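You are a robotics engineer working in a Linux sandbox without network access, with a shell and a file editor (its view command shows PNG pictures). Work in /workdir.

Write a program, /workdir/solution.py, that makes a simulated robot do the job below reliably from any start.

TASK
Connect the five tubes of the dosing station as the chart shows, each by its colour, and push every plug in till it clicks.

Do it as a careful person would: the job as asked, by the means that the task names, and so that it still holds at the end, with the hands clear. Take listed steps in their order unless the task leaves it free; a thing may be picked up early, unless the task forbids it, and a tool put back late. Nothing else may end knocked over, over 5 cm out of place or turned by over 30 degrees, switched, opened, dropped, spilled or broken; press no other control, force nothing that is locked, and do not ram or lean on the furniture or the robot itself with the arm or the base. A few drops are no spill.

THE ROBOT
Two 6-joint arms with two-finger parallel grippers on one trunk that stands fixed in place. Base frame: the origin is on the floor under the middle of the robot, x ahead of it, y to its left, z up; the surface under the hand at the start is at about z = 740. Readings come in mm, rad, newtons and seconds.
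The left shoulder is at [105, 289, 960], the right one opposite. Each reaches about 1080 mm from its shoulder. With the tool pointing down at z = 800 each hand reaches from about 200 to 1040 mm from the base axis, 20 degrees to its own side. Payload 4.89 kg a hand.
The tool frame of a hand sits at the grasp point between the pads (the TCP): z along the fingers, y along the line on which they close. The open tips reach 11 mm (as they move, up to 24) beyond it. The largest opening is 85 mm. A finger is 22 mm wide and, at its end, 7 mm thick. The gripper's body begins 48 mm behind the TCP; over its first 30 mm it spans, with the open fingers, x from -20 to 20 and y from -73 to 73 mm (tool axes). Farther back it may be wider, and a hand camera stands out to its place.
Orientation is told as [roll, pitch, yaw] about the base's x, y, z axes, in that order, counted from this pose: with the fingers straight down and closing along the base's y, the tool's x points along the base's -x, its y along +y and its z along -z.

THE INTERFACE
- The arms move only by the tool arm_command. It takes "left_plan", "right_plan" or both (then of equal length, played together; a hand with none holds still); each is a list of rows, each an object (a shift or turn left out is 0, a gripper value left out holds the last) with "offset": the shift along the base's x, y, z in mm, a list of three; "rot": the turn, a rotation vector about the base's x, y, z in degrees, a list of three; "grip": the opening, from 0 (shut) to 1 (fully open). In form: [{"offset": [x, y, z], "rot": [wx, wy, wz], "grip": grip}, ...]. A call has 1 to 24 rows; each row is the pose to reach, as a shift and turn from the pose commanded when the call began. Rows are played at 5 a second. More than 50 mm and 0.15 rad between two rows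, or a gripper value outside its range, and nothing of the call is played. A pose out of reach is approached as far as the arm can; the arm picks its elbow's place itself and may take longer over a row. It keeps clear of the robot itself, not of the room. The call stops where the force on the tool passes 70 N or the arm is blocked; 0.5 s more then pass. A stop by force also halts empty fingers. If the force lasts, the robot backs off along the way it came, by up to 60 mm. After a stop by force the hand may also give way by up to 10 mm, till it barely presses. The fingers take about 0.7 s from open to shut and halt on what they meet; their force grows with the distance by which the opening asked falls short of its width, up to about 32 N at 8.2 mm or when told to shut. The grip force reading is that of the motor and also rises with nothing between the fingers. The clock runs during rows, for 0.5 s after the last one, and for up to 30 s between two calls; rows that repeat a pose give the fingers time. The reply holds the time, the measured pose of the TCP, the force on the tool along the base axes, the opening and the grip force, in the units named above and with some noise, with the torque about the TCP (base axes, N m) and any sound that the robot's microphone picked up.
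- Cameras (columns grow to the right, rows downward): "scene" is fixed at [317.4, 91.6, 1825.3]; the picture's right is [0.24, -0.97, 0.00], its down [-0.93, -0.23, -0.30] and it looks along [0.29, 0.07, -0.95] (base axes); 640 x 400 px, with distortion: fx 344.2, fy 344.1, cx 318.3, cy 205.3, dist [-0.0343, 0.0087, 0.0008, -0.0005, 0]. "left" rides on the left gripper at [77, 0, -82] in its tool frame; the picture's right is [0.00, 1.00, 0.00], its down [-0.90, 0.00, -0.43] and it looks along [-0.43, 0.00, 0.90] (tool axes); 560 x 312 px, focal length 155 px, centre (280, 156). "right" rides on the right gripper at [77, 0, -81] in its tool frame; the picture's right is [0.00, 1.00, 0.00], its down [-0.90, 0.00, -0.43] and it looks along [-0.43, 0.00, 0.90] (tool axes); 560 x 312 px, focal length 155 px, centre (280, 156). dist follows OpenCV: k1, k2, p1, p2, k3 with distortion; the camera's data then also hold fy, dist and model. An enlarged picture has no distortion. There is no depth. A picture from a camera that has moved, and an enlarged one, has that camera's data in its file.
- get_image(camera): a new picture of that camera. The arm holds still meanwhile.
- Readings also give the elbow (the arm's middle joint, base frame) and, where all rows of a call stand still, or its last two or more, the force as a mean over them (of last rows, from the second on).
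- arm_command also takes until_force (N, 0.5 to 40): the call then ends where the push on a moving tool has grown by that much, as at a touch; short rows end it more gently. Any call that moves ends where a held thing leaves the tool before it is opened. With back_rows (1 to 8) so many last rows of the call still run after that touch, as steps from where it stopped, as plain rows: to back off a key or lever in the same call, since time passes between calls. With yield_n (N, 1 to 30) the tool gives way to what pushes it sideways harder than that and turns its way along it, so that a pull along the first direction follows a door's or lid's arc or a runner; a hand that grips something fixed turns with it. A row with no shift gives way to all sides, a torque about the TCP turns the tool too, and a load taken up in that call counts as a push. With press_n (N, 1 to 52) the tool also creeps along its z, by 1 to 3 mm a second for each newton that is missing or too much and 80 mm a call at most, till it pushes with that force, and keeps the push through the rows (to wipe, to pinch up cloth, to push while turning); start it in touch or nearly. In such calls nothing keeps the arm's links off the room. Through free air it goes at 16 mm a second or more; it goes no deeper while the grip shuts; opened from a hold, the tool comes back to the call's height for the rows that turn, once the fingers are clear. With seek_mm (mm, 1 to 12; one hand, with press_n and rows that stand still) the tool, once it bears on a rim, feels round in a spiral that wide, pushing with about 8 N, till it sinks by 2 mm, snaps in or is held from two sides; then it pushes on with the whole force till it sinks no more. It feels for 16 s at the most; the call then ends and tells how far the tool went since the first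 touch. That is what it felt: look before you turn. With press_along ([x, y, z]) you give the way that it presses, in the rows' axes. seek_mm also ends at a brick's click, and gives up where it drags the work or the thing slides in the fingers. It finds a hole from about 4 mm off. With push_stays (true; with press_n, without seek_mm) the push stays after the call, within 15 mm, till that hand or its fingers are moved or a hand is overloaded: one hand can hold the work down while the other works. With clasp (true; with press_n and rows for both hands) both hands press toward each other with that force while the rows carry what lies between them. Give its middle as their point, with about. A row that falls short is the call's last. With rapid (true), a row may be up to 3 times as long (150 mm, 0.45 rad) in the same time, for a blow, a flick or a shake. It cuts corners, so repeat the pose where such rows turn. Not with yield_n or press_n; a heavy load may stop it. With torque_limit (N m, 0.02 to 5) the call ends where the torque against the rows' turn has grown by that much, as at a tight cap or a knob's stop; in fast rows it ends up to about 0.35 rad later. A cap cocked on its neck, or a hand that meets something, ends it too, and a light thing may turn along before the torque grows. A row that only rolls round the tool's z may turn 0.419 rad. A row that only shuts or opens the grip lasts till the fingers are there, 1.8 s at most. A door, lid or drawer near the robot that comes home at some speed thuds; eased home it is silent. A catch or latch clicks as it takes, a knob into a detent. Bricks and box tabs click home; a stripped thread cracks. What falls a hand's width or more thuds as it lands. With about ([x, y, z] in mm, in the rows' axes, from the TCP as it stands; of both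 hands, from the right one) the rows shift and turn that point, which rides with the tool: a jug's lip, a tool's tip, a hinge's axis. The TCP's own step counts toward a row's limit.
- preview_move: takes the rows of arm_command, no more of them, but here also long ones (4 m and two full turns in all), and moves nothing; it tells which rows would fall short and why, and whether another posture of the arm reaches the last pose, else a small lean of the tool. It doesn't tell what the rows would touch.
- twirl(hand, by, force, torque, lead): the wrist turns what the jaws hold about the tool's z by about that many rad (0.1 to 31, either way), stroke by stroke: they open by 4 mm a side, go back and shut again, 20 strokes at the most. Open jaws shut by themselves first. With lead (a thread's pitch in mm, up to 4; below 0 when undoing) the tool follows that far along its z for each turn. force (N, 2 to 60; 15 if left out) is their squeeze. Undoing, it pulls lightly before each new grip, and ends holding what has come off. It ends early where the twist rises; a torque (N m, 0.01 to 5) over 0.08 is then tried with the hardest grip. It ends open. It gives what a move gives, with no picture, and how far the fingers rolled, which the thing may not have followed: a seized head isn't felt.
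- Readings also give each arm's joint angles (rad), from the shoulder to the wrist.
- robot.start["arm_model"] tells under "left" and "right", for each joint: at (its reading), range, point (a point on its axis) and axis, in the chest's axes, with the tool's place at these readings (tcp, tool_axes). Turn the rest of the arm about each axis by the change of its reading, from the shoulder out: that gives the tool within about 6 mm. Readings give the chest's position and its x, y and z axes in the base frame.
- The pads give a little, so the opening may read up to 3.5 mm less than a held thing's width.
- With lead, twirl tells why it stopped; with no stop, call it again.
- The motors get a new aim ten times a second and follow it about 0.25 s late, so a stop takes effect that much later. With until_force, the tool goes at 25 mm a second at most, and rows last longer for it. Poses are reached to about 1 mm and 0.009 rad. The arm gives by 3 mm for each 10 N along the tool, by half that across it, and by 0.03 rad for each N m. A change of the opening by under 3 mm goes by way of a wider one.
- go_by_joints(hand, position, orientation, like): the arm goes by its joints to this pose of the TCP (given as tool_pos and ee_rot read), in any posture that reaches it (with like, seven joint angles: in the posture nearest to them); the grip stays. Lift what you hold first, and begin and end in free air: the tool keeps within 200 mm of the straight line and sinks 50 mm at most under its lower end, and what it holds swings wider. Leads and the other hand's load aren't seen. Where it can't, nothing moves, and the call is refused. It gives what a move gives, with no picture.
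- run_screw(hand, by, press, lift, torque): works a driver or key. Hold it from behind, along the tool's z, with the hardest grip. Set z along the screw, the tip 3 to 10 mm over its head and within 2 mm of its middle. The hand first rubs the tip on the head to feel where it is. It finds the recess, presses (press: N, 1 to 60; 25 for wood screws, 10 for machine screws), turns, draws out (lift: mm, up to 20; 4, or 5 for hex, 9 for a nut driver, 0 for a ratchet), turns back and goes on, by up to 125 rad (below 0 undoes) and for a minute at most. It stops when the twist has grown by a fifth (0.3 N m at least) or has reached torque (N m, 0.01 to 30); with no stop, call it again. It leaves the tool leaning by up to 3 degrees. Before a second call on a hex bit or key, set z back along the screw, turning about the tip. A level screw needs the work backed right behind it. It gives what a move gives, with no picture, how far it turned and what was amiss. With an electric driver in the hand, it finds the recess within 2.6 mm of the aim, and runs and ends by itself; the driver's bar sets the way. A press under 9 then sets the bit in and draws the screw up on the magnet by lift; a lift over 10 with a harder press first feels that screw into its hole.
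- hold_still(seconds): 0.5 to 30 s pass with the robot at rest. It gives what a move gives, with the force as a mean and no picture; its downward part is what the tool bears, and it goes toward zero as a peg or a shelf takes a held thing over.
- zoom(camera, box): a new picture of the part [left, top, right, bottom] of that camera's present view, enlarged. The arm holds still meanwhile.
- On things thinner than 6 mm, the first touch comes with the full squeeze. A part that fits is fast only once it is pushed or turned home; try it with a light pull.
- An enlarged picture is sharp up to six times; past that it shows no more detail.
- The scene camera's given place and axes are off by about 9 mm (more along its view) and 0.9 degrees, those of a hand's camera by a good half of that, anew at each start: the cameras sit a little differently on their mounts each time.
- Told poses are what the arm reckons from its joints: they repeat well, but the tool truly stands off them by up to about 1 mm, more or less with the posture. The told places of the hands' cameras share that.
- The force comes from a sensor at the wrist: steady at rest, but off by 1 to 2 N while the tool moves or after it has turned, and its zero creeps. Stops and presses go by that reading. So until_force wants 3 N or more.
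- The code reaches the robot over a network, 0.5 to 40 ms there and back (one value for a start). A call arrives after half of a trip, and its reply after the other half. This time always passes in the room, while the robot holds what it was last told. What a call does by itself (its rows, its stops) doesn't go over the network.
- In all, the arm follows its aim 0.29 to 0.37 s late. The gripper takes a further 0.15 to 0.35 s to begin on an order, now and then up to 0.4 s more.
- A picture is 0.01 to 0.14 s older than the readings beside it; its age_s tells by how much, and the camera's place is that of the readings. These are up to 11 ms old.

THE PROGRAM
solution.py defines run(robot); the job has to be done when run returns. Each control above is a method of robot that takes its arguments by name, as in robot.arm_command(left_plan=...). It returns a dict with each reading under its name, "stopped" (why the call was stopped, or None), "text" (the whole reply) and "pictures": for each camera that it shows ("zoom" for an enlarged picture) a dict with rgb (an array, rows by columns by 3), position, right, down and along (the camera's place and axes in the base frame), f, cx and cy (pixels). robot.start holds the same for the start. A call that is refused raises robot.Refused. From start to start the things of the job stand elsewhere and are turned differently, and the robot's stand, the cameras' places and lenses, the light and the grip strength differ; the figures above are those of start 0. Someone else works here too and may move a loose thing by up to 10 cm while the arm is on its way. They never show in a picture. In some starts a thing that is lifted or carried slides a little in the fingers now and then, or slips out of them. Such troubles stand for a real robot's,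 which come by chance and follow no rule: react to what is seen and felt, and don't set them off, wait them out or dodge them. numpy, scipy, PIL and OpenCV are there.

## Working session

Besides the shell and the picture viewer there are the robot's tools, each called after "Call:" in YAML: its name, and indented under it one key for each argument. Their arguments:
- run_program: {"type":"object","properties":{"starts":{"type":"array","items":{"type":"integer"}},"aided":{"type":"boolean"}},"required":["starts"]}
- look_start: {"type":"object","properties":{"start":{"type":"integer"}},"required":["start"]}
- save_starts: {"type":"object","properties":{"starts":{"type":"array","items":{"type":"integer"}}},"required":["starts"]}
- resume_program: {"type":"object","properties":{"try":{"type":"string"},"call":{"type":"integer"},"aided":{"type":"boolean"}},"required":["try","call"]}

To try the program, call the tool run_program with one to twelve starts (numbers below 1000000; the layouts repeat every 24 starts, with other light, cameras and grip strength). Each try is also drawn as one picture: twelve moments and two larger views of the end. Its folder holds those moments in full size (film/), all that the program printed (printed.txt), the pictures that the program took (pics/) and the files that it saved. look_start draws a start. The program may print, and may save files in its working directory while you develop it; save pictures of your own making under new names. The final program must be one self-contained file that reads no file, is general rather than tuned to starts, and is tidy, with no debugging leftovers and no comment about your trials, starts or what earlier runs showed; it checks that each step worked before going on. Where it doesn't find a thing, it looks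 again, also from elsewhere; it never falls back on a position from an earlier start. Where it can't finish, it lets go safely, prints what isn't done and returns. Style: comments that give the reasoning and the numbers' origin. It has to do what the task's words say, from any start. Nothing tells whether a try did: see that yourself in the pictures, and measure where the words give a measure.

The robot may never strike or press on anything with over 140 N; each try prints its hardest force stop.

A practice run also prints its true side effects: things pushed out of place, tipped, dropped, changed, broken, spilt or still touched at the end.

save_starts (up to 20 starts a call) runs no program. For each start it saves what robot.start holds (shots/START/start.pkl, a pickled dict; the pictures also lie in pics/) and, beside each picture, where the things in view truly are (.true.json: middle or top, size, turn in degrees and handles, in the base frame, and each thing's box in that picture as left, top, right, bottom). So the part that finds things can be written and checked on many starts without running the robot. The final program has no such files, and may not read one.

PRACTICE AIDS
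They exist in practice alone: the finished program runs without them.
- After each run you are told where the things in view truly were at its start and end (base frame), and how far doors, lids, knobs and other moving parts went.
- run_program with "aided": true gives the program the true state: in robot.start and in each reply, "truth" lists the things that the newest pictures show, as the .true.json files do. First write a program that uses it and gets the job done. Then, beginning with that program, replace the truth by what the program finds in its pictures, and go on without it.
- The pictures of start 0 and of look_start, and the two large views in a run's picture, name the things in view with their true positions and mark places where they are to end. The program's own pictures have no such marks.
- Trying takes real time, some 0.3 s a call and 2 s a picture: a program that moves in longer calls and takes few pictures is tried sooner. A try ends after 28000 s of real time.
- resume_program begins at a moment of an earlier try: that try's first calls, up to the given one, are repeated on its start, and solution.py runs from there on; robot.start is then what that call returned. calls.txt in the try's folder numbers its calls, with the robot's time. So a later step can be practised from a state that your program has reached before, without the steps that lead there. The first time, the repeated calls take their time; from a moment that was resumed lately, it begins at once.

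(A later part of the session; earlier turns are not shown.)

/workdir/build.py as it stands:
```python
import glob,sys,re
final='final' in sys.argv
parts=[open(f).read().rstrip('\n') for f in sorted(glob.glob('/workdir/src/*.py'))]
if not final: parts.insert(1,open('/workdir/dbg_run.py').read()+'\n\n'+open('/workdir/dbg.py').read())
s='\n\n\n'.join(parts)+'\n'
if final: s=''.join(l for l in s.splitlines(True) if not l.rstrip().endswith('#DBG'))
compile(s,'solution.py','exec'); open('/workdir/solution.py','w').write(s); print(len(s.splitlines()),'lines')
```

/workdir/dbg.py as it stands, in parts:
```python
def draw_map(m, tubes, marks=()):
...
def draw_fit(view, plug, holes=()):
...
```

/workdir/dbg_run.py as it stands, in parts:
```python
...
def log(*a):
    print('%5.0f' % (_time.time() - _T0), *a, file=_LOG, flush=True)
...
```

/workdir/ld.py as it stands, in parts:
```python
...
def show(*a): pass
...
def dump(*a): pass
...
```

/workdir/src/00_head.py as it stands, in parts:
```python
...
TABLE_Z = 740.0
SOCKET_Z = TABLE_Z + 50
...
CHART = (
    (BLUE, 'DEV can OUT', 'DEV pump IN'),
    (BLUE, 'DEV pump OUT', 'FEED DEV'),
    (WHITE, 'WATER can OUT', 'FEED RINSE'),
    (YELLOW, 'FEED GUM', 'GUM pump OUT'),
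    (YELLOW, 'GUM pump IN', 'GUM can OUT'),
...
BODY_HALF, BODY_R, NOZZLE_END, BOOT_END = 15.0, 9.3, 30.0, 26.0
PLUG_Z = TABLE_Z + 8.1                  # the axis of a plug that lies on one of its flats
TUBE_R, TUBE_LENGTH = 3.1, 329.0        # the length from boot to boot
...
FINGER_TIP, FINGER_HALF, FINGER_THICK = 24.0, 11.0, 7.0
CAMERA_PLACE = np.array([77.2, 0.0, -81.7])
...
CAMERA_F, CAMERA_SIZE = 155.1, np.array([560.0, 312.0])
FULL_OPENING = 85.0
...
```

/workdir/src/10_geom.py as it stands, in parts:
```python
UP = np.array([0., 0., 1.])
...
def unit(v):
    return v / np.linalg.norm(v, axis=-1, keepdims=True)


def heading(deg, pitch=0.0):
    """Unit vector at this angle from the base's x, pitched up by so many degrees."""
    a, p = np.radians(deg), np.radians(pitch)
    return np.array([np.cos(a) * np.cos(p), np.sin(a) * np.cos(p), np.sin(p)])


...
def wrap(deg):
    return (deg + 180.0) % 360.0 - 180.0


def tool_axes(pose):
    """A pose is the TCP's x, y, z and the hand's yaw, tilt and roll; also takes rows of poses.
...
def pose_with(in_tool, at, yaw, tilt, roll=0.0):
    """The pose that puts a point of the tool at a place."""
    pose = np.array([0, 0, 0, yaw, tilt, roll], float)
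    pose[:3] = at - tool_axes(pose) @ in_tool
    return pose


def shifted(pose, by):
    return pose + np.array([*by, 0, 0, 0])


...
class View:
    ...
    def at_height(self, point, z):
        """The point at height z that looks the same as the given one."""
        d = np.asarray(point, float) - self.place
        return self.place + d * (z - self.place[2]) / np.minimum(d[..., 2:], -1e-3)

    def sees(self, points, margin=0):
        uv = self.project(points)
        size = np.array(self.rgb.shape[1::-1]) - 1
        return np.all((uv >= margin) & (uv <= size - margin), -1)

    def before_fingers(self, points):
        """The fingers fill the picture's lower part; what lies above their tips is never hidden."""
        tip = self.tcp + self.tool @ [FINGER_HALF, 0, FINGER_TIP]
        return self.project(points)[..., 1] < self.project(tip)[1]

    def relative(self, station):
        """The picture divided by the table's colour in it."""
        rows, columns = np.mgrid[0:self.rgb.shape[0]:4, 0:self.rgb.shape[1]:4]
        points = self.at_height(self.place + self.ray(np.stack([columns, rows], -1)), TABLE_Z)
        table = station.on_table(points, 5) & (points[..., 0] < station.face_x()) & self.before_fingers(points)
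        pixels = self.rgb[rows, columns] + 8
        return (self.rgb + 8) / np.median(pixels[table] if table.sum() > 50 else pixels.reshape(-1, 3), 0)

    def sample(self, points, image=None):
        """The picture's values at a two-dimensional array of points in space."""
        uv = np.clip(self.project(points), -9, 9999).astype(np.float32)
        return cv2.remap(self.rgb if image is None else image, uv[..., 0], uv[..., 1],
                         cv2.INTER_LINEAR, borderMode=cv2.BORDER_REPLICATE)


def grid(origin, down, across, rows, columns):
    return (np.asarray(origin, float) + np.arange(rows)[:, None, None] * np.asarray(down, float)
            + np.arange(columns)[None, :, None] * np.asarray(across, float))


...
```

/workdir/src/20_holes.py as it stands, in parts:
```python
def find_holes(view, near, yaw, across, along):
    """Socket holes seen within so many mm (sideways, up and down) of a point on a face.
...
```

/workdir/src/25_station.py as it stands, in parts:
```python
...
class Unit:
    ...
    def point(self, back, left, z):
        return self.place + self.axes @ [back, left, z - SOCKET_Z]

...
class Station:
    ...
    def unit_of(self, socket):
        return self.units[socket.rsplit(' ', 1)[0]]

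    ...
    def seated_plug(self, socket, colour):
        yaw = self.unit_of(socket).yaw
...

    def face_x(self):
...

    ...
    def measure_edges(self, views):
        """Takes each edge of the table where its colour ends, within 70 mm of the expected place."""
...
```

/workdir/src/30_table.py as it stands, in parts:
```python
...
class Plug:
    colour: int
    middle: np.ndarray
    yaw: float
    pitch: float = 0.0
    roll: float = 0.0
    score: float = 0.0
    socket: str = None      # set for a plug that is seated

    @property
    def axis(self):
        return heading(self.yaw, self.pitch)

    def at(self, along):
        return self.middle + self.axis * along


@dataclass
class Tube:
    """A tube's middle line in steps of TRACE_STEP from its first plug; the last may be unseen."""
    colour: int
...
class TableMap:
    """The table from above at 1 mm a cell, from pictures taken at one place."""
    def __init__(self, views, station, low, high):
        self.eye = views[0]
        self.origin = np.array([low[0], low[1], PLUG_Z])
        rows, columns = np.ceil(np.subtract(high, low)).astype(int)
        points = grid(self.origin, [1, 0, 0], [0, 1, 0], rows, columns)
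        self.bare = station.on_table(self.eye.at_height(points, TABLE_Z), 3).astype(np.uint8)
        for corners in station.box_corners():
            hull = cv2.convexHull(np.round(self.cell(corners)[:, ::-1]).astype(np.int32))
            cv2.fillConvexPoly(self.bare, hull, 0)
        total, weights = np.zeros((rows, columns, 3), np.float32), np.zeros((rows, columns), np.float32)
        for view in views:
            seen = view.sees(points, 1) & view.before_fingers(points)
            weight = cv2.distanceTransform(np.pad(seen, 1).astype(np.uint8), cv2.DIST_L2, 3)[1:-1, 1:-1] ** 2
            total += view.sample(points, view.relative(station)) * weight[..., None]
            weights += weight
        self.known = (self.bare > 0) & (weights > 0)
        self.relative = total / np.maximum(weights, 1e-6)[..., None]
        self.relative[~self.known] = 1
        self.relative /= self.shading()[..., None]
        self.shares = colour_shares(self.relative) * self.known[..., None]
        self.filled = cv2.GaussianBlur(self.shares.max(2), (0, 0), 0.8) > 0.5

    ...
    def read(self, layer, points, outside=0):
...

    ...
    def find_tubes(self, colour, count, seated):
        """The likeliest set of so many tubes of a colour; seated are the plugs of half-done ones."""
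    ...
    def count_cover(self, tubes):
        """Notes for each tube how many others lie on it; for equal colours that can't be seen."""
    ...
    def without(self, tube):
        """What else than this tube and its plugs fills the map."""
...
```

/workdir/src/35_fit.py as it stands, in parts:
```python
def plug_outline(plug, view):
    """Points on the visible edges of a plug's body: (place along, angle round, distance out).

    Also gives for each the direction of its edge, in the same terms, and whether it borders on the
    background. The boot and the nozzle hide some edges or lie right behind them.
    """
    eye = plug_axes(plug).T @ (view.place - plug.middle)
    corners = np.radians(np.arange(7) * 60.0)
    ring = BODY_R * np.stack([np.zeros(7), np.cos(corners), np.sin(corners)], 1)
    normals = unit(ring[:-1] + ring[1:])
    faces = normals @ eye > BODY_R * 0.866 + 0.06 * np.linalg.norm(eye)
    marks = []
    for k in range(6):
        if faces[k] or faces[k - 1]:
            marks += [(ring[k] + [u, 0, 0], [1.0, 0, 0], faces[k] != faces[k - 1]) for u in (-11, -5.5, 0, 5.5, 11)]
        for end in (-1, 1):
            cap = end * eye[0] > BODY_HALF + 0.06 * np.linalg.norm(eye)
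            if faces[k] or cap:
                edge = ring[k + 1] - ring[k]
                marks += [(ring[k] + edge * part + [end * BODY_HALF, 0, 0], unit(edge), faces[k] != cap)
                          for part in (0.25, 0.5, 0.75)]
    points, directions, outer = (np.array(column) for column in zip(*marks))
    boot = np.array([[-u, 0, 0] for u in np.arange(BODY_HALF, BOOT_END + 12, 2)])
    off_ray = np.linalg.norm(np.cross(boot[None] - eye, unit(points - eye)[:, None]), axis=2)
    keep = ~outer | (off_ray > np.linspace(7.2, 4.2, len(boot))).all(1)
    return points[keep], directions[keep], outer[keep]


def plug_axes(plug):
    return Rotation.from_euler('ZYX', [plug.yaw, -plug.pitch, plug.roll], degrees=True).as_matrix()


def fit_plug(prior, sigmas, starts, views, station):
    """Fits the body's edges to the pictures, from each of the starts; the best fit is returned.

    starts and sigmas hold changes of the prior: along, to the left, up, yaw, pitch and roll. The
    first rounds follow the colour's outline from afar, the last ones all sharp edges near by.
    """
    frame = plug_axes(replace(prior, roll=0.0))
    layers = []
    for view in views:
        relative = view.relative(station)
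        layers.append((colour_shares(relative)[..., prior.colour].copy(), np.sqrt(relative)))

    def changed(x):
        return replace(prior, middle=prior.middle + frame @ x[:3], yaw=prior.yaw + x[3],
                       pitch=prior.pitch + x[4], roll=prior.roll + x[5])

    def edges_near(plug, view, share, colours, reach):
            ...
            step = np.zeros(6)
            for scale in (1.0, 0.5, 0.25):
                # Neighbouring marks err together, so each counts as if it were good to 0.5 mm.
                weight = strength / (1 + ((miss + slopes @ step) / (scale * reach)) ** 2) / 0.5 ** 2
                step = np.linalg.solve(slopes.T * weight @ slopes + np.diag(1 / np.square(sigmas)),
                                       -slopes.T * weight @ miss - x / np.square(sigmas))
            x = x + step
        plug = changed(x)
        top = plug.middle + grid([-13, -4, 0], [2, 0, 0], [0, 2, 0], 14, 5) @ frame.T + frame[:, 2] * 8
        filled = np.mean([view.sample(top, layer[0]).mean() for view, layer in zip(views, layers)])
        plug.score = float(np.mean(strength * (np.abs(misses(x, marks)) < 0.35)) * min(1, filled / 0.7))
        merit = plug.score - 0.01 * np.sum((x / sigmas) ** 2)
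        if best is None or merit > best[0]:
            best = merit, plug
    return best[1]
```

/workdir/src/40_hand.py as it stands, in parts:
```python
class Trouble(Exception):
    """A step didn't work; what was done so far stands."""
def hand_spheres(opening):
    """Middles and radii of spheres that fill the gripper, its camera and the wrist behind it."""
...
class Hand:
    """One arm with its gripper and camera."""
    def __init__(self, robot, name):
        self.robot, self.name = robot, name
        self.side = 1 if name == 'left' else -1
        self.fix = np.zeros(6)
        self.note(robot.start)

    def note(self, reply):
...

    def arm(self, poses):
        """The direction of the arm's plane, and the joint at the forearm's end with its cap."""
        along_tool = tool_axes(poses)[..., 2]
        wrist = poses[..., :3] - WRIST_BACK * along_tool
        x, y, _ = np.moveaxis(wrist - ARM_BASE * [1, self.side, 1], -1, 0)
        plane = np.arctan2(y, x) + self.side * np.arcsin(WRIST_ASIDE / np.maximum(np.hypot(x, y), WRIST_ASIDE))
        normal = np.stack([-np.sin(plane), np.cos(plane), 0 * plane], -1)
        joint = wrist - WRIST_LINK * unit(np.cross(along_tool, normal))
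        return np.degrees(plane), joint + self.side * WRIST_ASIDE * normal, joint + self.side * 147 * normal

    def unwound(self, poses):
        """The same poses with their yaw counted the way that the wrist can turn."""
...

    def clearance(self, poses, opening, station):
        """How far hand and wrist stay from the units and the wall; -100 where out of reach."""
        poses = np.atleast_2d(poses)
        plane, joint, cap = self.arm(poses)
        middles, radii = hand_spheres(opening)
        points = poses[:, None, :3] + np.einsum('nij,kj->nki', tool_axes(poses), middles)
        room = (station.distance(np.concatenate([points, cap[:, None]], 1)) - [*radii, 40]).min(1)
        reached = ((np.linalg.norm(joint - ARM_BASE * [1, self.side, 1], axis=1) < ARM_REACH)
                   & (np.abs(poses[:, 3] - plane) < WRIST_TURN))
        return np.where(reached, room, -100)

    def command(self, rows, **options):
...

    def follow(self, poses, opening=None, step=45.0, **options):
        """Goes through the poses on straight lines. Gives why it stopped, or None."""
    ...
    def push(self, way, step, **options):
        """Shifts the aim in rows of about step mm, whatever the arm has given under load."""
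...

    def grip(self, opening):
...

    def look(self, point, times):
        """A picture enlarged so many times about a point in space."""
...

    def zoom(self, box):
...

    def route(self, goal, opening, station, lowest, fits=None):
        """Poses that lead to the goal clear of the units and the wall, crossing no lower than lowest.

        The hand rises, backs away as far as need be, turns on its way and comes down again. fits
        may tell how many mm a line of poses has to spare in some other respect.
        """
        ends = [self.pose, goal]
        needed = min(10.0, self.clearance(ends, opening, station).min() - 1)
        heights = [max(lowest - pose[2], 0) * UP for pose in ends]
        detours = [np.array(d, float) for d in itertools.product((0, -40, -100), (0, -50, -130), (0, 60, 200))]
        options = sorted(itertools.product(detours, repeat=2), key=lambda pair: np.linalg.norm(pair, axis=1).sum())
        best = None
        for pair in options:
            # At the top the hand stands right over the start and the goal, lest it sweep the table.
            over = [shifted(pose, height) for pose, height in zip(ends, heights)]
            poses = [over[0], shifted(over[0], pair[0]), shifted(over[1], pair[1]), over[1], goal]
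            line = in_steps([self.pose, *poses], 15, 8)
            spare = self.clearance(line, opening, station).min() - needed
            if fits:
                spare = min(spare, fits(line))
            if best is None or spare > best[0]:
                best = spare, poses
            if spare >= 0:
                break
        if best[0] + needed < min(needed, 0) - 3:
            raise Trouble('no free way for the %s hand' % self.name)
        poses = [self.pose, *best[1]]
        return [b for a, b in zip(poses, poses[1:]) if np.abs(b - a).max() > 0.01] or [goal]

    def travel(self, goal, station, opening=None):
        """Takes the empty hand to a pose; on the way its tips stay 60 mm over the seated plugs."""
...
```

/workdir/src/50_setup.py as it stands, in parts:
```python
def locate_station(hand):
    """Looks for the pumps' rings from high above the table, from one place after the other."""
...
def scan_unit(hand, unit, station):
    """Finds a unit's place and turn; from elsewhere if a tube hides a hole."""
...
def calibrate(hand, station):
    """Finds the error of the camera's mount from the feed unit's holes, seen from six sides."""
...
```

View /workdir/v/a.png

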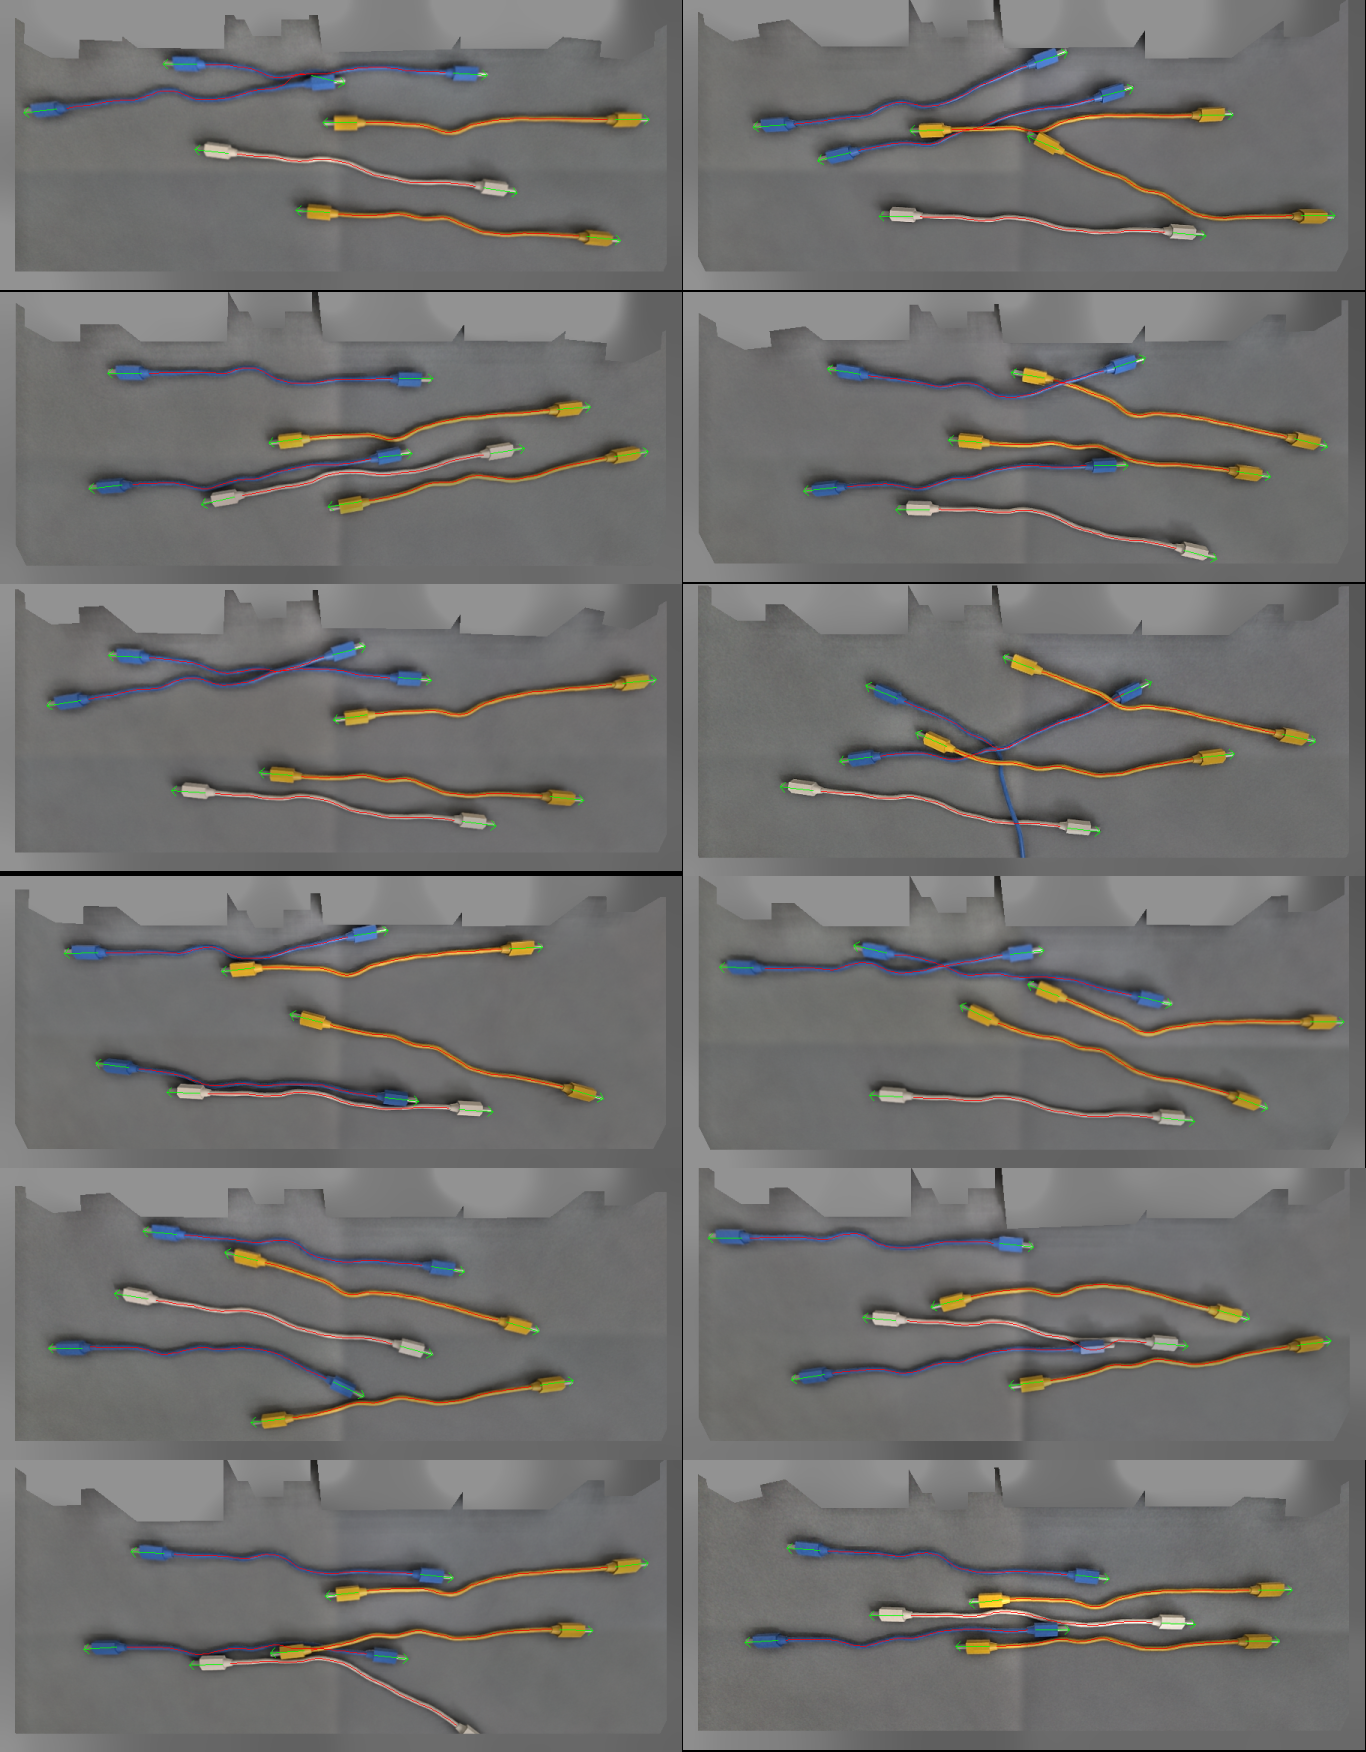

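```bash
cd /workdir && python - <<'E'
p='src/35_fit.py'; s=open(p).read()
s=s.replace('''def plug_axes(plug):
    return Rotation.from_euler('ZYX', [plug.yaw, -plug.pitch, plug.roll], degrees=True).as_matrix()


''','')
s=s.replace("plug_axes(plug)","plug.axes")
s=s.replace("    frame = plug_axes(replace(prior, roll=0.0))\n","")
s=s.replace('''        return replace(prior, middle=prior.middle + frame @ x[:3], yaw=prior.yaw + x[3],
                       pitch=prior.pitch + x[4], roll=prior.roll + x[5])
''','''        return Plug(prior.colour, x[:3], *x[3:]).moved(prior.axes, prior.middle)
''')
s=s.replace("grid([-13, -4, 0], [2, 0, 0], [0, 2, 0], 14, 5) @ frame.T + frame[:, 2] * 8","grid([-13, -4, 0], [2, 0, 0], [0, 2, 0], 14, 5) @ prior.axes.T + UP * 8")
s=s.replace("    best = None\n    for x in","    best, sigmas = None, np.array(sigmas, float)\n    for x in")
open(p,'w').write(s)
p='dbg.py'; s=open(p).read(); s=s.replace("plug_axes(plug)","plug.axes"); open(p,'w').write(s)
p='src/30_table.py'; s=open(p).read()
s=s.replace('''    def at(self, along):
        return self.middle + self.axis * along
''','''    @property
    def axes(self):
        return Rotation.from_euler('ZYX', [self.yaw, -self.pitch, self.roll], degrees=True).as_matrix()

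    def at(self, along):
        return self.middle + self.axis * along

    def moved(self, turn, shift):
        yaw, dip, roll = Rotation.from_matrix(turn @ self.axes).as_euler('ZYX', degrees=True)
        return replace(self, middle=turn @ self.middle + shift, yaw=yaw, pitch=-dip, roll=roll)
''')
s=s.replace('''        for view in views:
            seen = view.sees(points, 1) & view.before_fingers(points)
            weight''','''        for view in views:
            seen = view.sees(points, 1) & view.before_fingers(points)
            weight''')
s=s.replace("total += view.sample(points, view.relative(station)) * weight[..., None]","total += (view.sample(points) + 8) * weight[..., None]")
s=s.replace('''        self.relative[~self.known] = 1
''','''        self.relative /= np.median(self.relative[self.known], 0)
        self.relative[~self.known] = 1
''')
open(p,'w').write(s)
p='src/40_hand.py'; s=open(p).read()
s=s.replace('''        self.fix = np.zeros(6)
''','''        self.fix = np.zeros(6)
        self.held = None        # the plug between the fingers, in the tool's axes
''')
s=s.replace('''    def arm(self, poses):''','''    def hold(self, plug):
        self.held = plug.moved(self.tool.T, -self.tool.T @ self.tcp)

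    def plug(self):
        return self.held.moved(self.tool, self.tcp)

    def arm(self, poses):''')
s=s.replace('''        middles, radii = hand_spheres(opening)
''','''        middles, radii = hand_spheres(opening)
        if self.held:
            middles, radii = np.vstack([middles, self.held.at(NOZZLE_END - 4)]), np.append(radii, 4)
''')
open(p,'w').write(s)
E
cat > src/45_plugging.py <<'E'
GRIP_AT = -4.0          # so far behind the body's middle, the fingers end 7 mm before the unit's face
PLUG_OPENING = 26.0     # leaves 3.7 mm on each side of a plug
CARRY_Z = SOCKET_Z + 42  # a carried plug and the finger tips pass 20 mm over the seated plugs
SEATED_DEPTH = NOZZLE_END - BODY_HALF


def grip_pose(point, yaw, tilt, roll, opening):
    """The pose with the point between the pads and the tips 7 mm below it, but 1 mm off the table."""
    pose = np.array([0, 0, 0, yaw, tilt, roll], float)
    x, y, z = tool_axes(pose)[2]
    lowest_corner = FINGER_HALF * abs(x) + (opening / 2 + FINGER_THICK) * abs(y)
    tips = max(TABLE_Z + 1 + lowest_corner, point[2] - 7)
    return pose_with([0, 0, FINGER_TIP - (tips - point[2]) / z], point, yaw, tilt, roll)


def backed(pose, by):
    return shifted(pose, -by * tool_axes(pose)[:, 2])


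def let_go(hand, opening):
    hand.grip(opening)
    hand.held = None
    hand.follow([backed(hand.pose, 70)])


def close_on(hand, pose, widths):
    """Comes down to the pose and shuts the fingers; what they meet must be within the widths."""
    opening = hand.opening
    hand.follow([backed(pose, 22)])
    hand.follow([pose], step=4, until_force=8)
    short = np.linalg.norm(hand.tcp - pose[:3])
    if short < 5:
        hand.grip(0)
    if short >= 5 or not widths[0] < hand.opening < widths[1]:
        log('grip failed', short, hand.opening)  #DBG
        let_go(hand, opening)
        raise Trouble('the fingers met something else')


def pick_plug(hand, plug, pose, station):
    """Grips a plug from about the given pose, after two looks at it on the way down."""
    hand.travel(backed(pose, 110), station, PLUG_OPENING)
    views = [hand.look(plug.middle, 5)]
    plug = fit_plug(plug, [6, 6, 1, 12, 2, 5], np.outer([0, -5, 5], np.eye(6)[0]), views, station)
    log('seen', plug)  #DBG
    show('far', draw_fit(views[0], plug))  #DBG
    if plug.score < 0.35:
        raise Trouble('the plug is not where it was')

    def pose_for(plug):
        yaw = pose[3] + wrap(plug.yaw - pose[3])
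        return grip_pose(plug.at(GRIP_AT), yaw, *pose[4:], PLUG_OPENING)

    hand.follow([backed(pose_for(plug), 50)])
    views.append(hand.look(plug.middle, 4.5))
    plug = fit_plug(plug, [5, 5, 4, 10, 8, 15], np.outer([0, -20, 20], np.eye(6)[5]), views, station)
    log('seen', plug)  #DBG
    show('near', draw_fit(views[1], plug))  #DBG
    if plug.score < 0.35 or hand.clearance(pose_for(plug), PLUG_OPENING, station)[0] < 0:
        raise Trouble('the plug is not where it was')
    # The body is 16 mm across its flats and 18.6 across its corners.
    close_on(hand, pose_for(plug), (13.5, 20.5))
    hand.hold(plug)


def plug_pose(hand, nozzle, yaw, roll):
    """The pose that holds the plug level along yaw, with its nozzle's end at a place."""
    x, _, z = hand.held.axis
    return hand.unwound(pose_with(hand.held.at(NOZZLE_END), nozzle, yaw, np.degrees(np.arctan2(z, -x)), roll))


def seating_roll(hand, pose_at, station):
    """The roll that leaves most room, from 35 mm before the socket till home, and that room."""
    rolls = (0, 8, -8, 15, -15, 22, 30)
    rooms = [hand.clearance([pose_at(gap, roll) for gap in (35, -SEATED_DEPTH)], 28, station).min() for roll in rolls]
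    best = np.argmax(np.minimum(rooms, 12) - 0.05 * np.abs(rolls))
    return rolls[best], rooms[best]


def look_at_held(hand, towards, station):
    """Measures how the plug lies in the fingers, where it may have slid."""
    if not 13.5 < hand.opening < 20.5:
        raise Trouble('the plug slipped out')
    view = hand.look((hand.plug().at(-BOOT_END) + towards) / 2, 3)
    # The pads keep it in their middle plane.
    hand.held = replace(hand.held, middle=hand.held.middle * [1, 0, 1], yaw=180.0, roll=180.0)
    starts = [[0] * 6, [0, 0, 0, 0, 0, 28], [6, 0, 0, 0, 0, 0], [-6, 0, 0, 0, 0, 0],
              [0, 0, 4, 0, 0, 0], [0, 0, -4, 0, 0, 0], [0, 0, 0, 0, 14, 0], [0, 0, 0, 0, -14, 0]]
    plug = fit_plug(hand.plug(), [6, 0.4, 3, 1, 12, 25], starts, [view], station)
    if plug.score < 0.3:
        show('badheld', draw_fit(view, plug))  #DBG
        raise Trouble('the plug is not seen between the fingers')
    hand.hold(plug)
    log('held', hand.held)  #DBG
    return view


def carry_to(hand, socket, anchor, station):
    """Brings the held plug before its socket; anchor is the tube's other plug if that is seated."""
    hole, yaw = station.hole(socket), station.unit_of(socket).yaw

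    def pose_at(gap, roll):
        return plug_pose(hand, hole - gap * heading(yaw), yaw, roll)

    def slack(poses):
        # A tube leaves a boot straight for about 25 mm.
        ends = poses[:, :3] + tool_axes(poses) @ hand.held.at(-BOOT_END - 25)
        return TUBE_LENGTH - 50 - np.linalg.norm(ends - anchor.at(-BOOT_END - 25), axis=1)[2:].max() + 8

    goal = pose_at(35, seating_roll(hand, pose_at, station)[0])
    poses = hand.route(goal, hand.opening, station, goal[2] + CARRY_Z - SOCKET_Z, slack if anchor else None)
    # Dragging a tube takes under 2 N; one that is caught must not pull at a unit.
    if hand.follow(poses, until_force=9):
        raise Trouble('the tube caught on something')


def line_up(hand, socket, station):
    """Looks at plug and hole together, twice, and brings the nozzle's end right before the hole."""
    unit_ = station.unit_of(socket)
    axis = heading(unit_.yaw)

    def pose_at(gap, roll):
        return plug_pose(hand, station.hole(socket) - gap * axis, unit_.yaw, roll)

    for gap, across in ((16, 14), (4, 4)):
        view = look_at_held(hand, station.hole(socket), station)
        holes = [view.at_height(hole, SOCKET_Z) for hole in find_holes(view, station.hole(socket), unit_.yaw, across, across / 2)]
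        show('aim', draw_fit(view, hand.plug(), holes))  #DBG
        if holes:
            log('hole off', holes[0] - station.hole(socket))  #DBG
            unit_.place = unit_.place + holes[0] - station.hole(socket)
        elif gap > 10:
            raise Trouble('the socket is not where it was')
        roll, room = seating_roll(hand, pose_at, station)
        log('roll', roll, 'room', room)  #DBG
        hand.follow([pose_at(gap, roll)], step=10)


def push_home(hand, socket, station):
    """Pushes till the latch clicks, which takes 10 to 13 N."""
    unit_ = station.unit_of(socket)
    hole, axis, rest = station.hole(socket), heading(unit_.yaw), hand.force

    def depth():
        return (hand.plug().at(NOZZLE_END) - hole) @ axis

    def give_way():
        # The arm gives 0.15 mm a newton sideways; going half of that along eases a plug that rubs.
        load = hand.force - rest
        return 0.1 * (load - axis * (load @ axis))

    aside = hole - hand.plug().at(NOZZLE_END) + axis * depth()
    log('aside', aside, 'depth', depth())  #DBG
    clicked = hand.push(axis * (8 - depth()) + 0.6 * aside, 1, until_force=8).get('heard') == 'snap'
    log('depth', depth())  #DBG
    if depth() < 4.5 and not clicked:
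        clicked = hand.command([{}] * 3, press_n=16, seek_mm=4, press_along=axis.tolist()).get('heard') == 'snap'
        log('sought, depth', depth())  #DBG
    while not clicked and 4.5 < depth() < SEATED_DEPTH + 40 and (rest - hand.force) @ axis < 26:
        way = max(SEATED_DEPTH + 1.5 - depth(), 2)
        clicked = hand.push(axis * way + give_way(), 1, until_force=16).get('heard') == 'snap'
        log('depth', depth())  #DBG
    if not clicked:
        hand.push(-axis * (depth() + 25), 2, until_force=12)
        raise Trouble('the plug did not click')
    # What it went beyond its length, the unit has slid.
    unit_.place = unit_.place + axis * max(depth() - SEATED_DEPTH - 2, 0)
    hand.push(0.15 * (hand.force - rest), 2)
E
cat > src/60_job.py <<'E'
class Job:
    def __init__(self, robot):
        self.left, self.right = self.hands = Hand(robot, 'left'), Hand(robot, 'right')
        self.station = None
        self.active = self.left
        self.seated = set()

    def rest_pose(self, hand):
        """High up at its own side, clear of the wall and of the other arm's work."""
        return np.array([400, 380, 1120, 0, 0, 0.]) if hand is self.left else np.array([420, -480, 1100, 0, 0, 0.])

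    def use(self, hand):
        if hand is not self.active:
            self.active.travel(self.rest_pose(self.active), self.station)
            self.active = hand

    def set_up(self):
        self.right.follow([shifted(self.right.pose, [0, 0, 60]), self.rest_pose(self.right)], FULL_OPENING)
        self.station = station = locate_station(self.left)
        station.measure_edges(self.pictures_of_table())
        for hand, names in ((self.right, ('GUM pump', 'GUM can')), (self.left, ('WATER can', 'DEV pump', 'DEV can'))):
            self.use(hand)
            hand.grip(FULL_OPENING)
            calibrate(hand, station)
            for name in names:
                scan_unit(hand, station.units[name], station)
        station.measure_edges(self.pictures_of_table())
        log('edges', station.front, station.left, station.right)  #DBG

    def pictures_of_table(self):
        """Four enlarged pictures from 450 mm up cover the table at about 1 mm a pixel."""
        hand, station = self.active, self.station
        eye = [station.face_x() - 220, (station.left + station.right) / 2, TABLE_Z + 450]
        hand.travel(pose_with(CAMERA_PLACE, eye, 0, 0), station)
        width, height = CAMERA_SIZE / 3
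        return [hand.zoom([x, y, x + width, y + height]) for y in (5, 100) for x in (285 - width, 275)]

    def survey(self):
        station = self.station
        views = self.pictures_of_table()
        dump('survey', (station, views, sorted(self.seated)))  #DBG
        table = TableMap(views, station, [station.front - 20, station.right - 10], [station.face_x() + 60, station.left + 10])
        tubes = []
        for colour in COLOURS:
            links = [link[1:] for link in CHART if link[0] == colour and not self.seated.issuperset(link[1:])]
            anchors = [station.seated_plug(socket, colour) for link in links for socket in link if socket in self.seated]
            if links:
                tubes += table.find_tubes(colour, len(links), anchors)
        table.count_cover(tubes)
        show('map', draw_map(table, tubes))  #DBG
        return table, tubes

    def choose(self, table, tubes):
        station, options = self.station, []
        for tube in tubes:
            others = table.without(tube)
            for end in (0, 1):
                plug, far = tube.plugs[end], tube.plugs[1 - end]
                if plug is None or plug.socket:
                    continue
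                for colour, *link in CHART:
                    free = [s for s in link if s not in self.seated]
                    if colour != tube.colour or not free:
                        continue
                    if far and far.socket:
                        if far.socket not in link:
                            continue
                        socket, cost = free[0], -1000
                    elif len(free) == 2:
                        is_left = plug.middle[1] > tube.path[-1 if end == 0 else 0][1]
                        socket = link[0 if is_left else 1]
                        cost = np.linalg.norm(plug.middle - station.hole(socket)) * 0.3 + 100 * tube.cover - plug.middle[0] + 500
                    else:
                        continue
                    for hand in self.hands:
                        hole = station.hole(socket)
                        if hand.clearance(pose_with([0, 0, 0], hole + [-20, 0, 15], 0, 10, 20 * (hole[1] > 400)), 20, station)[0] < -50:
                            continue
                        for tilt, roll in itertools.product((10, 17, 24), (0, -7, 7)):
                            pose = hand.unwound(grip_pose(plug.at(GRIP_AT), plug.yaw, tilt, roll, PLUG_OPENING))
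                            room = hand.clearance([backed(pose, d) for d in (0, 50, 110)], PLUG_OPENING, station).min()
                            if room < 3:
                                continue
                            feet = np.array([plug.at(u) + heading(plug.yaw + 90) * v for u in range(-16, 9, 3) for v in (-21, -18, -15, -12, 12, 15, 18, 21)])
                            blocked = table.read(others, feet).mean()
                            options.append((cost + tilt + 2 * abs(roll) + 5 * max(12 - room, 0) + 3000 * blocked + 10 * (hand is not self.active),
                                            hand, plug, pose, socket, far if far and far.socket else None))
        if not options:
            return None
        return min(options, key=lambda o: o[0])

    def put_down(self):
        hand = self.active
        if hand.held:
            hand.follow([shifted(hand.pose, [-50, 0, 0])], until_force=10)
            hand.follow([shifted(hand.pose, UP * (PLUG_Z + 4 - hand.plug().middle[2]))], until_force=6)
            let_go(hand, 30)

    def work(self):
        for _ in range(14):
            table, tubes = self.survey()
            choice = self.choose(table, tubes)
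            if choice is None:
                return
            cost, hand, plug, pose, socket, anchor = choice
            log('CHOICE', round(cost), hand.name, plug, pose, socket)  #DBG
            try:
                self.use(hand)
                pick_plug(hand, plug, pose, self.station)
                carry_to(hand, socket, anchor, self.station)
                line_up(hand, socket, self.station)
                push_home(hand, socket, self.station)
                self.seated.add(socket)
                let_go(hand, 28)
            except Trouble as why:
                log('TROUBLE', why)  #DBG
                self.put_down()


def run(robot):
    job = Job(robot)
    job.set_up()
    job.work()
    print(len(job.seated), 'seated')
E
python build.py
```

```text
1310 lines
```

Call:
run_program:
  starts: [10,3,5,22]

```text
start 10: the program ran to its end; ended at 1042 s after 576 calls; force stops 0; side effects: none; picture: runs/009_start10/film.png
truly, at the start (base frame, mm): blue tube middle [652.0, 287.0, 745.0]; blue plug middle [647.0, 475.0, 748.0], turned 1.0 degrees; blue plug middle [654.0, 100.0, 748.0], turned 1.0 degrees; blue tube middle [621.0, 170.0, 745.0]; blue plug middle [592.0, 355.0, 748.0], turned 9.0 degrees; blue plug middle [652.0, -15.0, 748.0], turned 9.0 degrees; white tube middle [475.0, 141.0, 745.0]; white plug middle [476.0, 329.0, 748.0], turned -1.0 degrees; white plug middle [473.0, -46.0, 748.0], turned -1.0 degrees; yellow tube middle [600.0, -46.0, 745.0]; yellow plug middle [591.0, 142.0, 748.0], turned 3.0 degrees; yellow plug middle [612.0, -233.0, 748.0], turned 3.0 degrees; yellow tube middle [534.0, -5.0, 745.0]; yellow plug middle [531.0, 183.0, 748.0], turned 1.0 degrees; yellow plug middle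 [536.0, -192.0, 748.0], turned 1.0 degrees; gum can middle [819.0, -215.0, 851.0], turned -90.0 degrees
truly, at the end (base frame, mm): blue tube middle [619.0, 416.0, 770.0]; blue plug middle [710.0, 475.0, 790.0], turned -86.0 degrees; blue plug middle [724.0, 382.0, 790.0], turned 88.0 degrees; blue tube middle [627.0, 226.0, 769.0]; blue plug middle [721.0, 322.0, 790.0], turned -92.0 degrees; blue plug middle [706.0, 124.0, 790.0], turned 92.0 degrees; white tube middle [466.0, 214.0, 721.0]; white plug middle [630.0, 223.0, 750.0], turned -108.0 degrees; white plug middle [393.0, 209.0, 581.0], turned -17.0 degrees; yellow tube middle [629.0, -162.0, 772.0]; yellow plug middle [727.0, -121.0, 790.0], turned -90.0 degrees; yellow plug middle [727.0, -215.0, 790.0], turned 90.0 degrees; yellow tube middle [622.0, -40.0, 771.0]; yellow plug middle [711.0, 12.0, 790.0], turned -88.0 degrees; yellow plug middle [728.0, -61.0, 790.0], turned 90.0 degrees; water can middle [821.0, 225.0, 851.0], turned -90.0 degrees
8 seated

start 3: the program ran to its end; ended at 670 s after 389 calls; force stops 0; side effects: none; picture: runs/009_start3/film.png
truly, at the start (base frame, mm): blue tube middle [666.0, 237.0, 745.0]; blue plug middle [675.0, 425.0, 748.0], turned -3.0 degrees; blue plug middle [670.0, 50.0, 748.0], turned 4.0 degrees; blue tube middle [532.0, 214.0, 745.0]; blue plug middle [511.0, 400.0, 748.0], turned 7.0 degrees; blue plug middle [540.0, 28.0, 748.0], turned -4.0 degrees; white tube middle [483.0, 105.0, 745.0]; white plug middle [473.0, 293.0, 748.0], turned 3.0 degrees; white plug middle [493.0, -82.0, 748.0], turned 3.0 degrees; yellow tube middle [658.0, 0.0, 744.0]; yellow plug middle [679.0, 186.0, 748.0], turned -4.0 degrees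; yellow plug middle [643.0, -187.0, 748.0], turned -5.0 degrees; yellow tube middle [558.0, -1.0, 745.0]; yellow plug middle [602.0, 181.0, 748.0], turned -15.0 degrees; yellow plug middle [507.0, -182.0, 748.0], turned -15.0 degrees; developer pump middle [812.0, 352.0, 796.0], turned -89.0 degrees
truly, at the end (base frame, mm): blue tube middle [623.0, 434.0, 776.0]; blue plug middle [727.0, 475.0, 790.0], turned 93.0 degrees; blue plug middle [719.0, 381.0, 790.0], turned -89.0 degrees; blue tube middle [637.0, 227.0, 766.0]; blue plug middle [720.0, 321.0, 790.0], turned -89.0 degrees; blue plug middle [728.0, 128.0, 790.0], turned 90.0 degrees; white tube middle [600.0, 124.0, 760.0]; white plug middle [649.0, 231.0, 748.0], turned -83.0 degrees; white plug middle [728.0, 72.0, 790.0], turned 90.0 degrees; yellow tube middle [623.0, -144.0, 773.0]; yellow plug middle [727.0, -121.0, 790.0], turned -91.0 degrees; yellow plug middle [711.0, -209.0, 790.0], turned 79.0 degrees; yellow tube middle [629.0, -31.0, 772.0]; yellow plug middle [727.0, 16.0, 790.0], turned -90.0 degrees; yellow plug middle [728.0, -61.0, 790.0], turned 90.0 degrees; water can middle [821.0, 225.0, 851.0], turned -90.0 degrees
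9 seated

start 5: the program ran to its end; ended at 324 s after 213 calls; force stops 0; side effects: none; picture: runs/009_start5/film.png
truly, at the start (base frame, mm): blue tube middle [642.0, 281.0, 745.0]; blue plug middle [623.0, 468.0, 748.0], turned 6.0 degrees; blue plug middle [659.0, 95.0, 748.0], turned 6.0 degrees; blue tube middle [573.0, 240.0, 745.0]; blue plug middle [579.0, 428.0, 748.0], turned -1.0 degrees; blue plug middle [570.0, 53.0, 748.0], turned -1.0 degrees; white tube middle [468.0, 184.0, 745.0]; white plug middle [463.0, 371.0, 748.0], turned 1.0 degrees; white plug middle [462.0, -4.0, 748.0], turned -4.0 degrees; yellow tube middle [653.0, -12.0, 745.0]; yellow plug middle [624.0, 173.0, 748.0], turned 9.0 degrees; yellow plug middle [684.0, -197.0, 748.0], turned 9.0 degrees; yellow tube middle [483.0, 6.0, 745.0]; yellow plug middle [459.0, 192.0, 748.0], turned 8.0 degrees; yellow plug middle [501.0, -181.0, 748.0], turned 6.0 degrees; gum pump middle [819.0, -91.0, 796.0], turned -90.0 degrees
truly, at the end (base frame, mm): blue tube middle [637.0, 220.0, 774.0]; blue plug middle [728.0, 320.0, 790.0], turned -90.0 degrees; blue plug middle [728.0, 128.0, 790.0], turned 90.0 degrees; blue tube middle [572.0, 241.0, 745.0]; blue plug middle [576.0, 429.0, 748.0], turned -1.0 degrees; blue plug middle [569.0, 53.0, 748.0], turned -1.0 degrees; white tube middle [468.0, 184.0, 745.0]; white plug middle [463.0, 371.0, 748.0], turned 1.0 degrees; white plug middle [462.0, -4.0, 748.0], turned -4.0 degrees; yellow tube middle [626.0, -158.0, 770.0]; yellow plug middle [727.0, -121.0, 790.0], turned -89.0 degrees; yellow plug middle [719.0, -216.0, 790.0], turned 86.0 degrees; yellow tube middle [483.0, 6.0, 745.0]; yellow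 plug middle [459.0, 192.0, 748.0], turned 8.0 degrees; yellow plug middle [501.0, -181.0, 748.0], turned 6.0 degrees; gum can middle [811.0, -224.0, 851.0], turned -95.0 degrees
4 seated

start 22: the program ran to its end; ended at 429 s after 264 calls; force stops 0; side effects: none; picture: runs/009_start22/film.png
truly, at the start (base frame, mm): blue tube middle [611.0, 284.0, 745.0]; blue plug middle [628.0, 471.0, 748.0], turned -6.0 degrees; blue plug middle [591.0, 97.0, 748.0], turned -6.0 degrees; blue tube middle [512.0, 339.0, 745.0]; blue plug middle [506.0, 526.0, 748.0], turned 2.0 degrees; blue plug middle [520.0, 152.0, 748.0], turned 2.0 degrees; white tube middle [536.0, 173.0, 745.0]; white plug middle [541.0, 360.0, 748.0], turned -2.0 degrees; white plug middle [530.0, -15.0, 748.0], turned -2.0 degrees; yellow tube middle [565.0, 42.0, 745.0]; yellow plug middle [559.0, 230.0, 748.0], turned 2.0 degrees; yellow plug middle [573.0, -145.0, 748.0], turned 2.0 degrees; yellow tube middle [501.0, 59.0, 745.0]; yellow plug middle [497.0, 247.0, 748.0], turned 1.0 degrees; yellow plug middle [504.0, -128.0, 748.0], turned 1.0 degrees; gum can middle [741.0, -167.0, 851.0], turned -93.0 degrees
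truly, at the end (base frame, mm): blue tube middle [577.0, 463.0, 772.0]; blue plug middle [671.0, 528.0, 790.0], turned -78.0 degrees; blue plug middle [677.0, 430.0, 790.0], turned 90.0 degrees; blue tube middle [510.0, 339.0, 744.0]; blue plug middle [506.0, 526.0, 748.0], turned 2.0 degrees; blue plug middle [519.0, 152.0, 748.0], turned 4.0 degrees; white tube middle [536.0, 173.0, 744.0]; white plug middle [541.0, 360.0, 748.0], turned -2.0 degrees; white plug middle [530.0, -15.0, 748.0], turned -2.0 degrees; yellow tube middle [545.0, -40.0, 764.0]; yellow plug middle [542.0, 138.0, 748.0], turned -12.0 degrees; yellow plug middle [648.0, -163.0, 790.0], turned 88.0 degrees; yellow tube middle [501.0, 59.0, 745.0]; yellow plug middle [497.0, 247.0, 748.0], turned 1.0 degrees; yellow plug middle [504.0, -128.0, 748.0], turned 1.0 degrees; feed manifold middle [770.0, 122.0, 807.0], turned -90.0 degrees
3 seated
```

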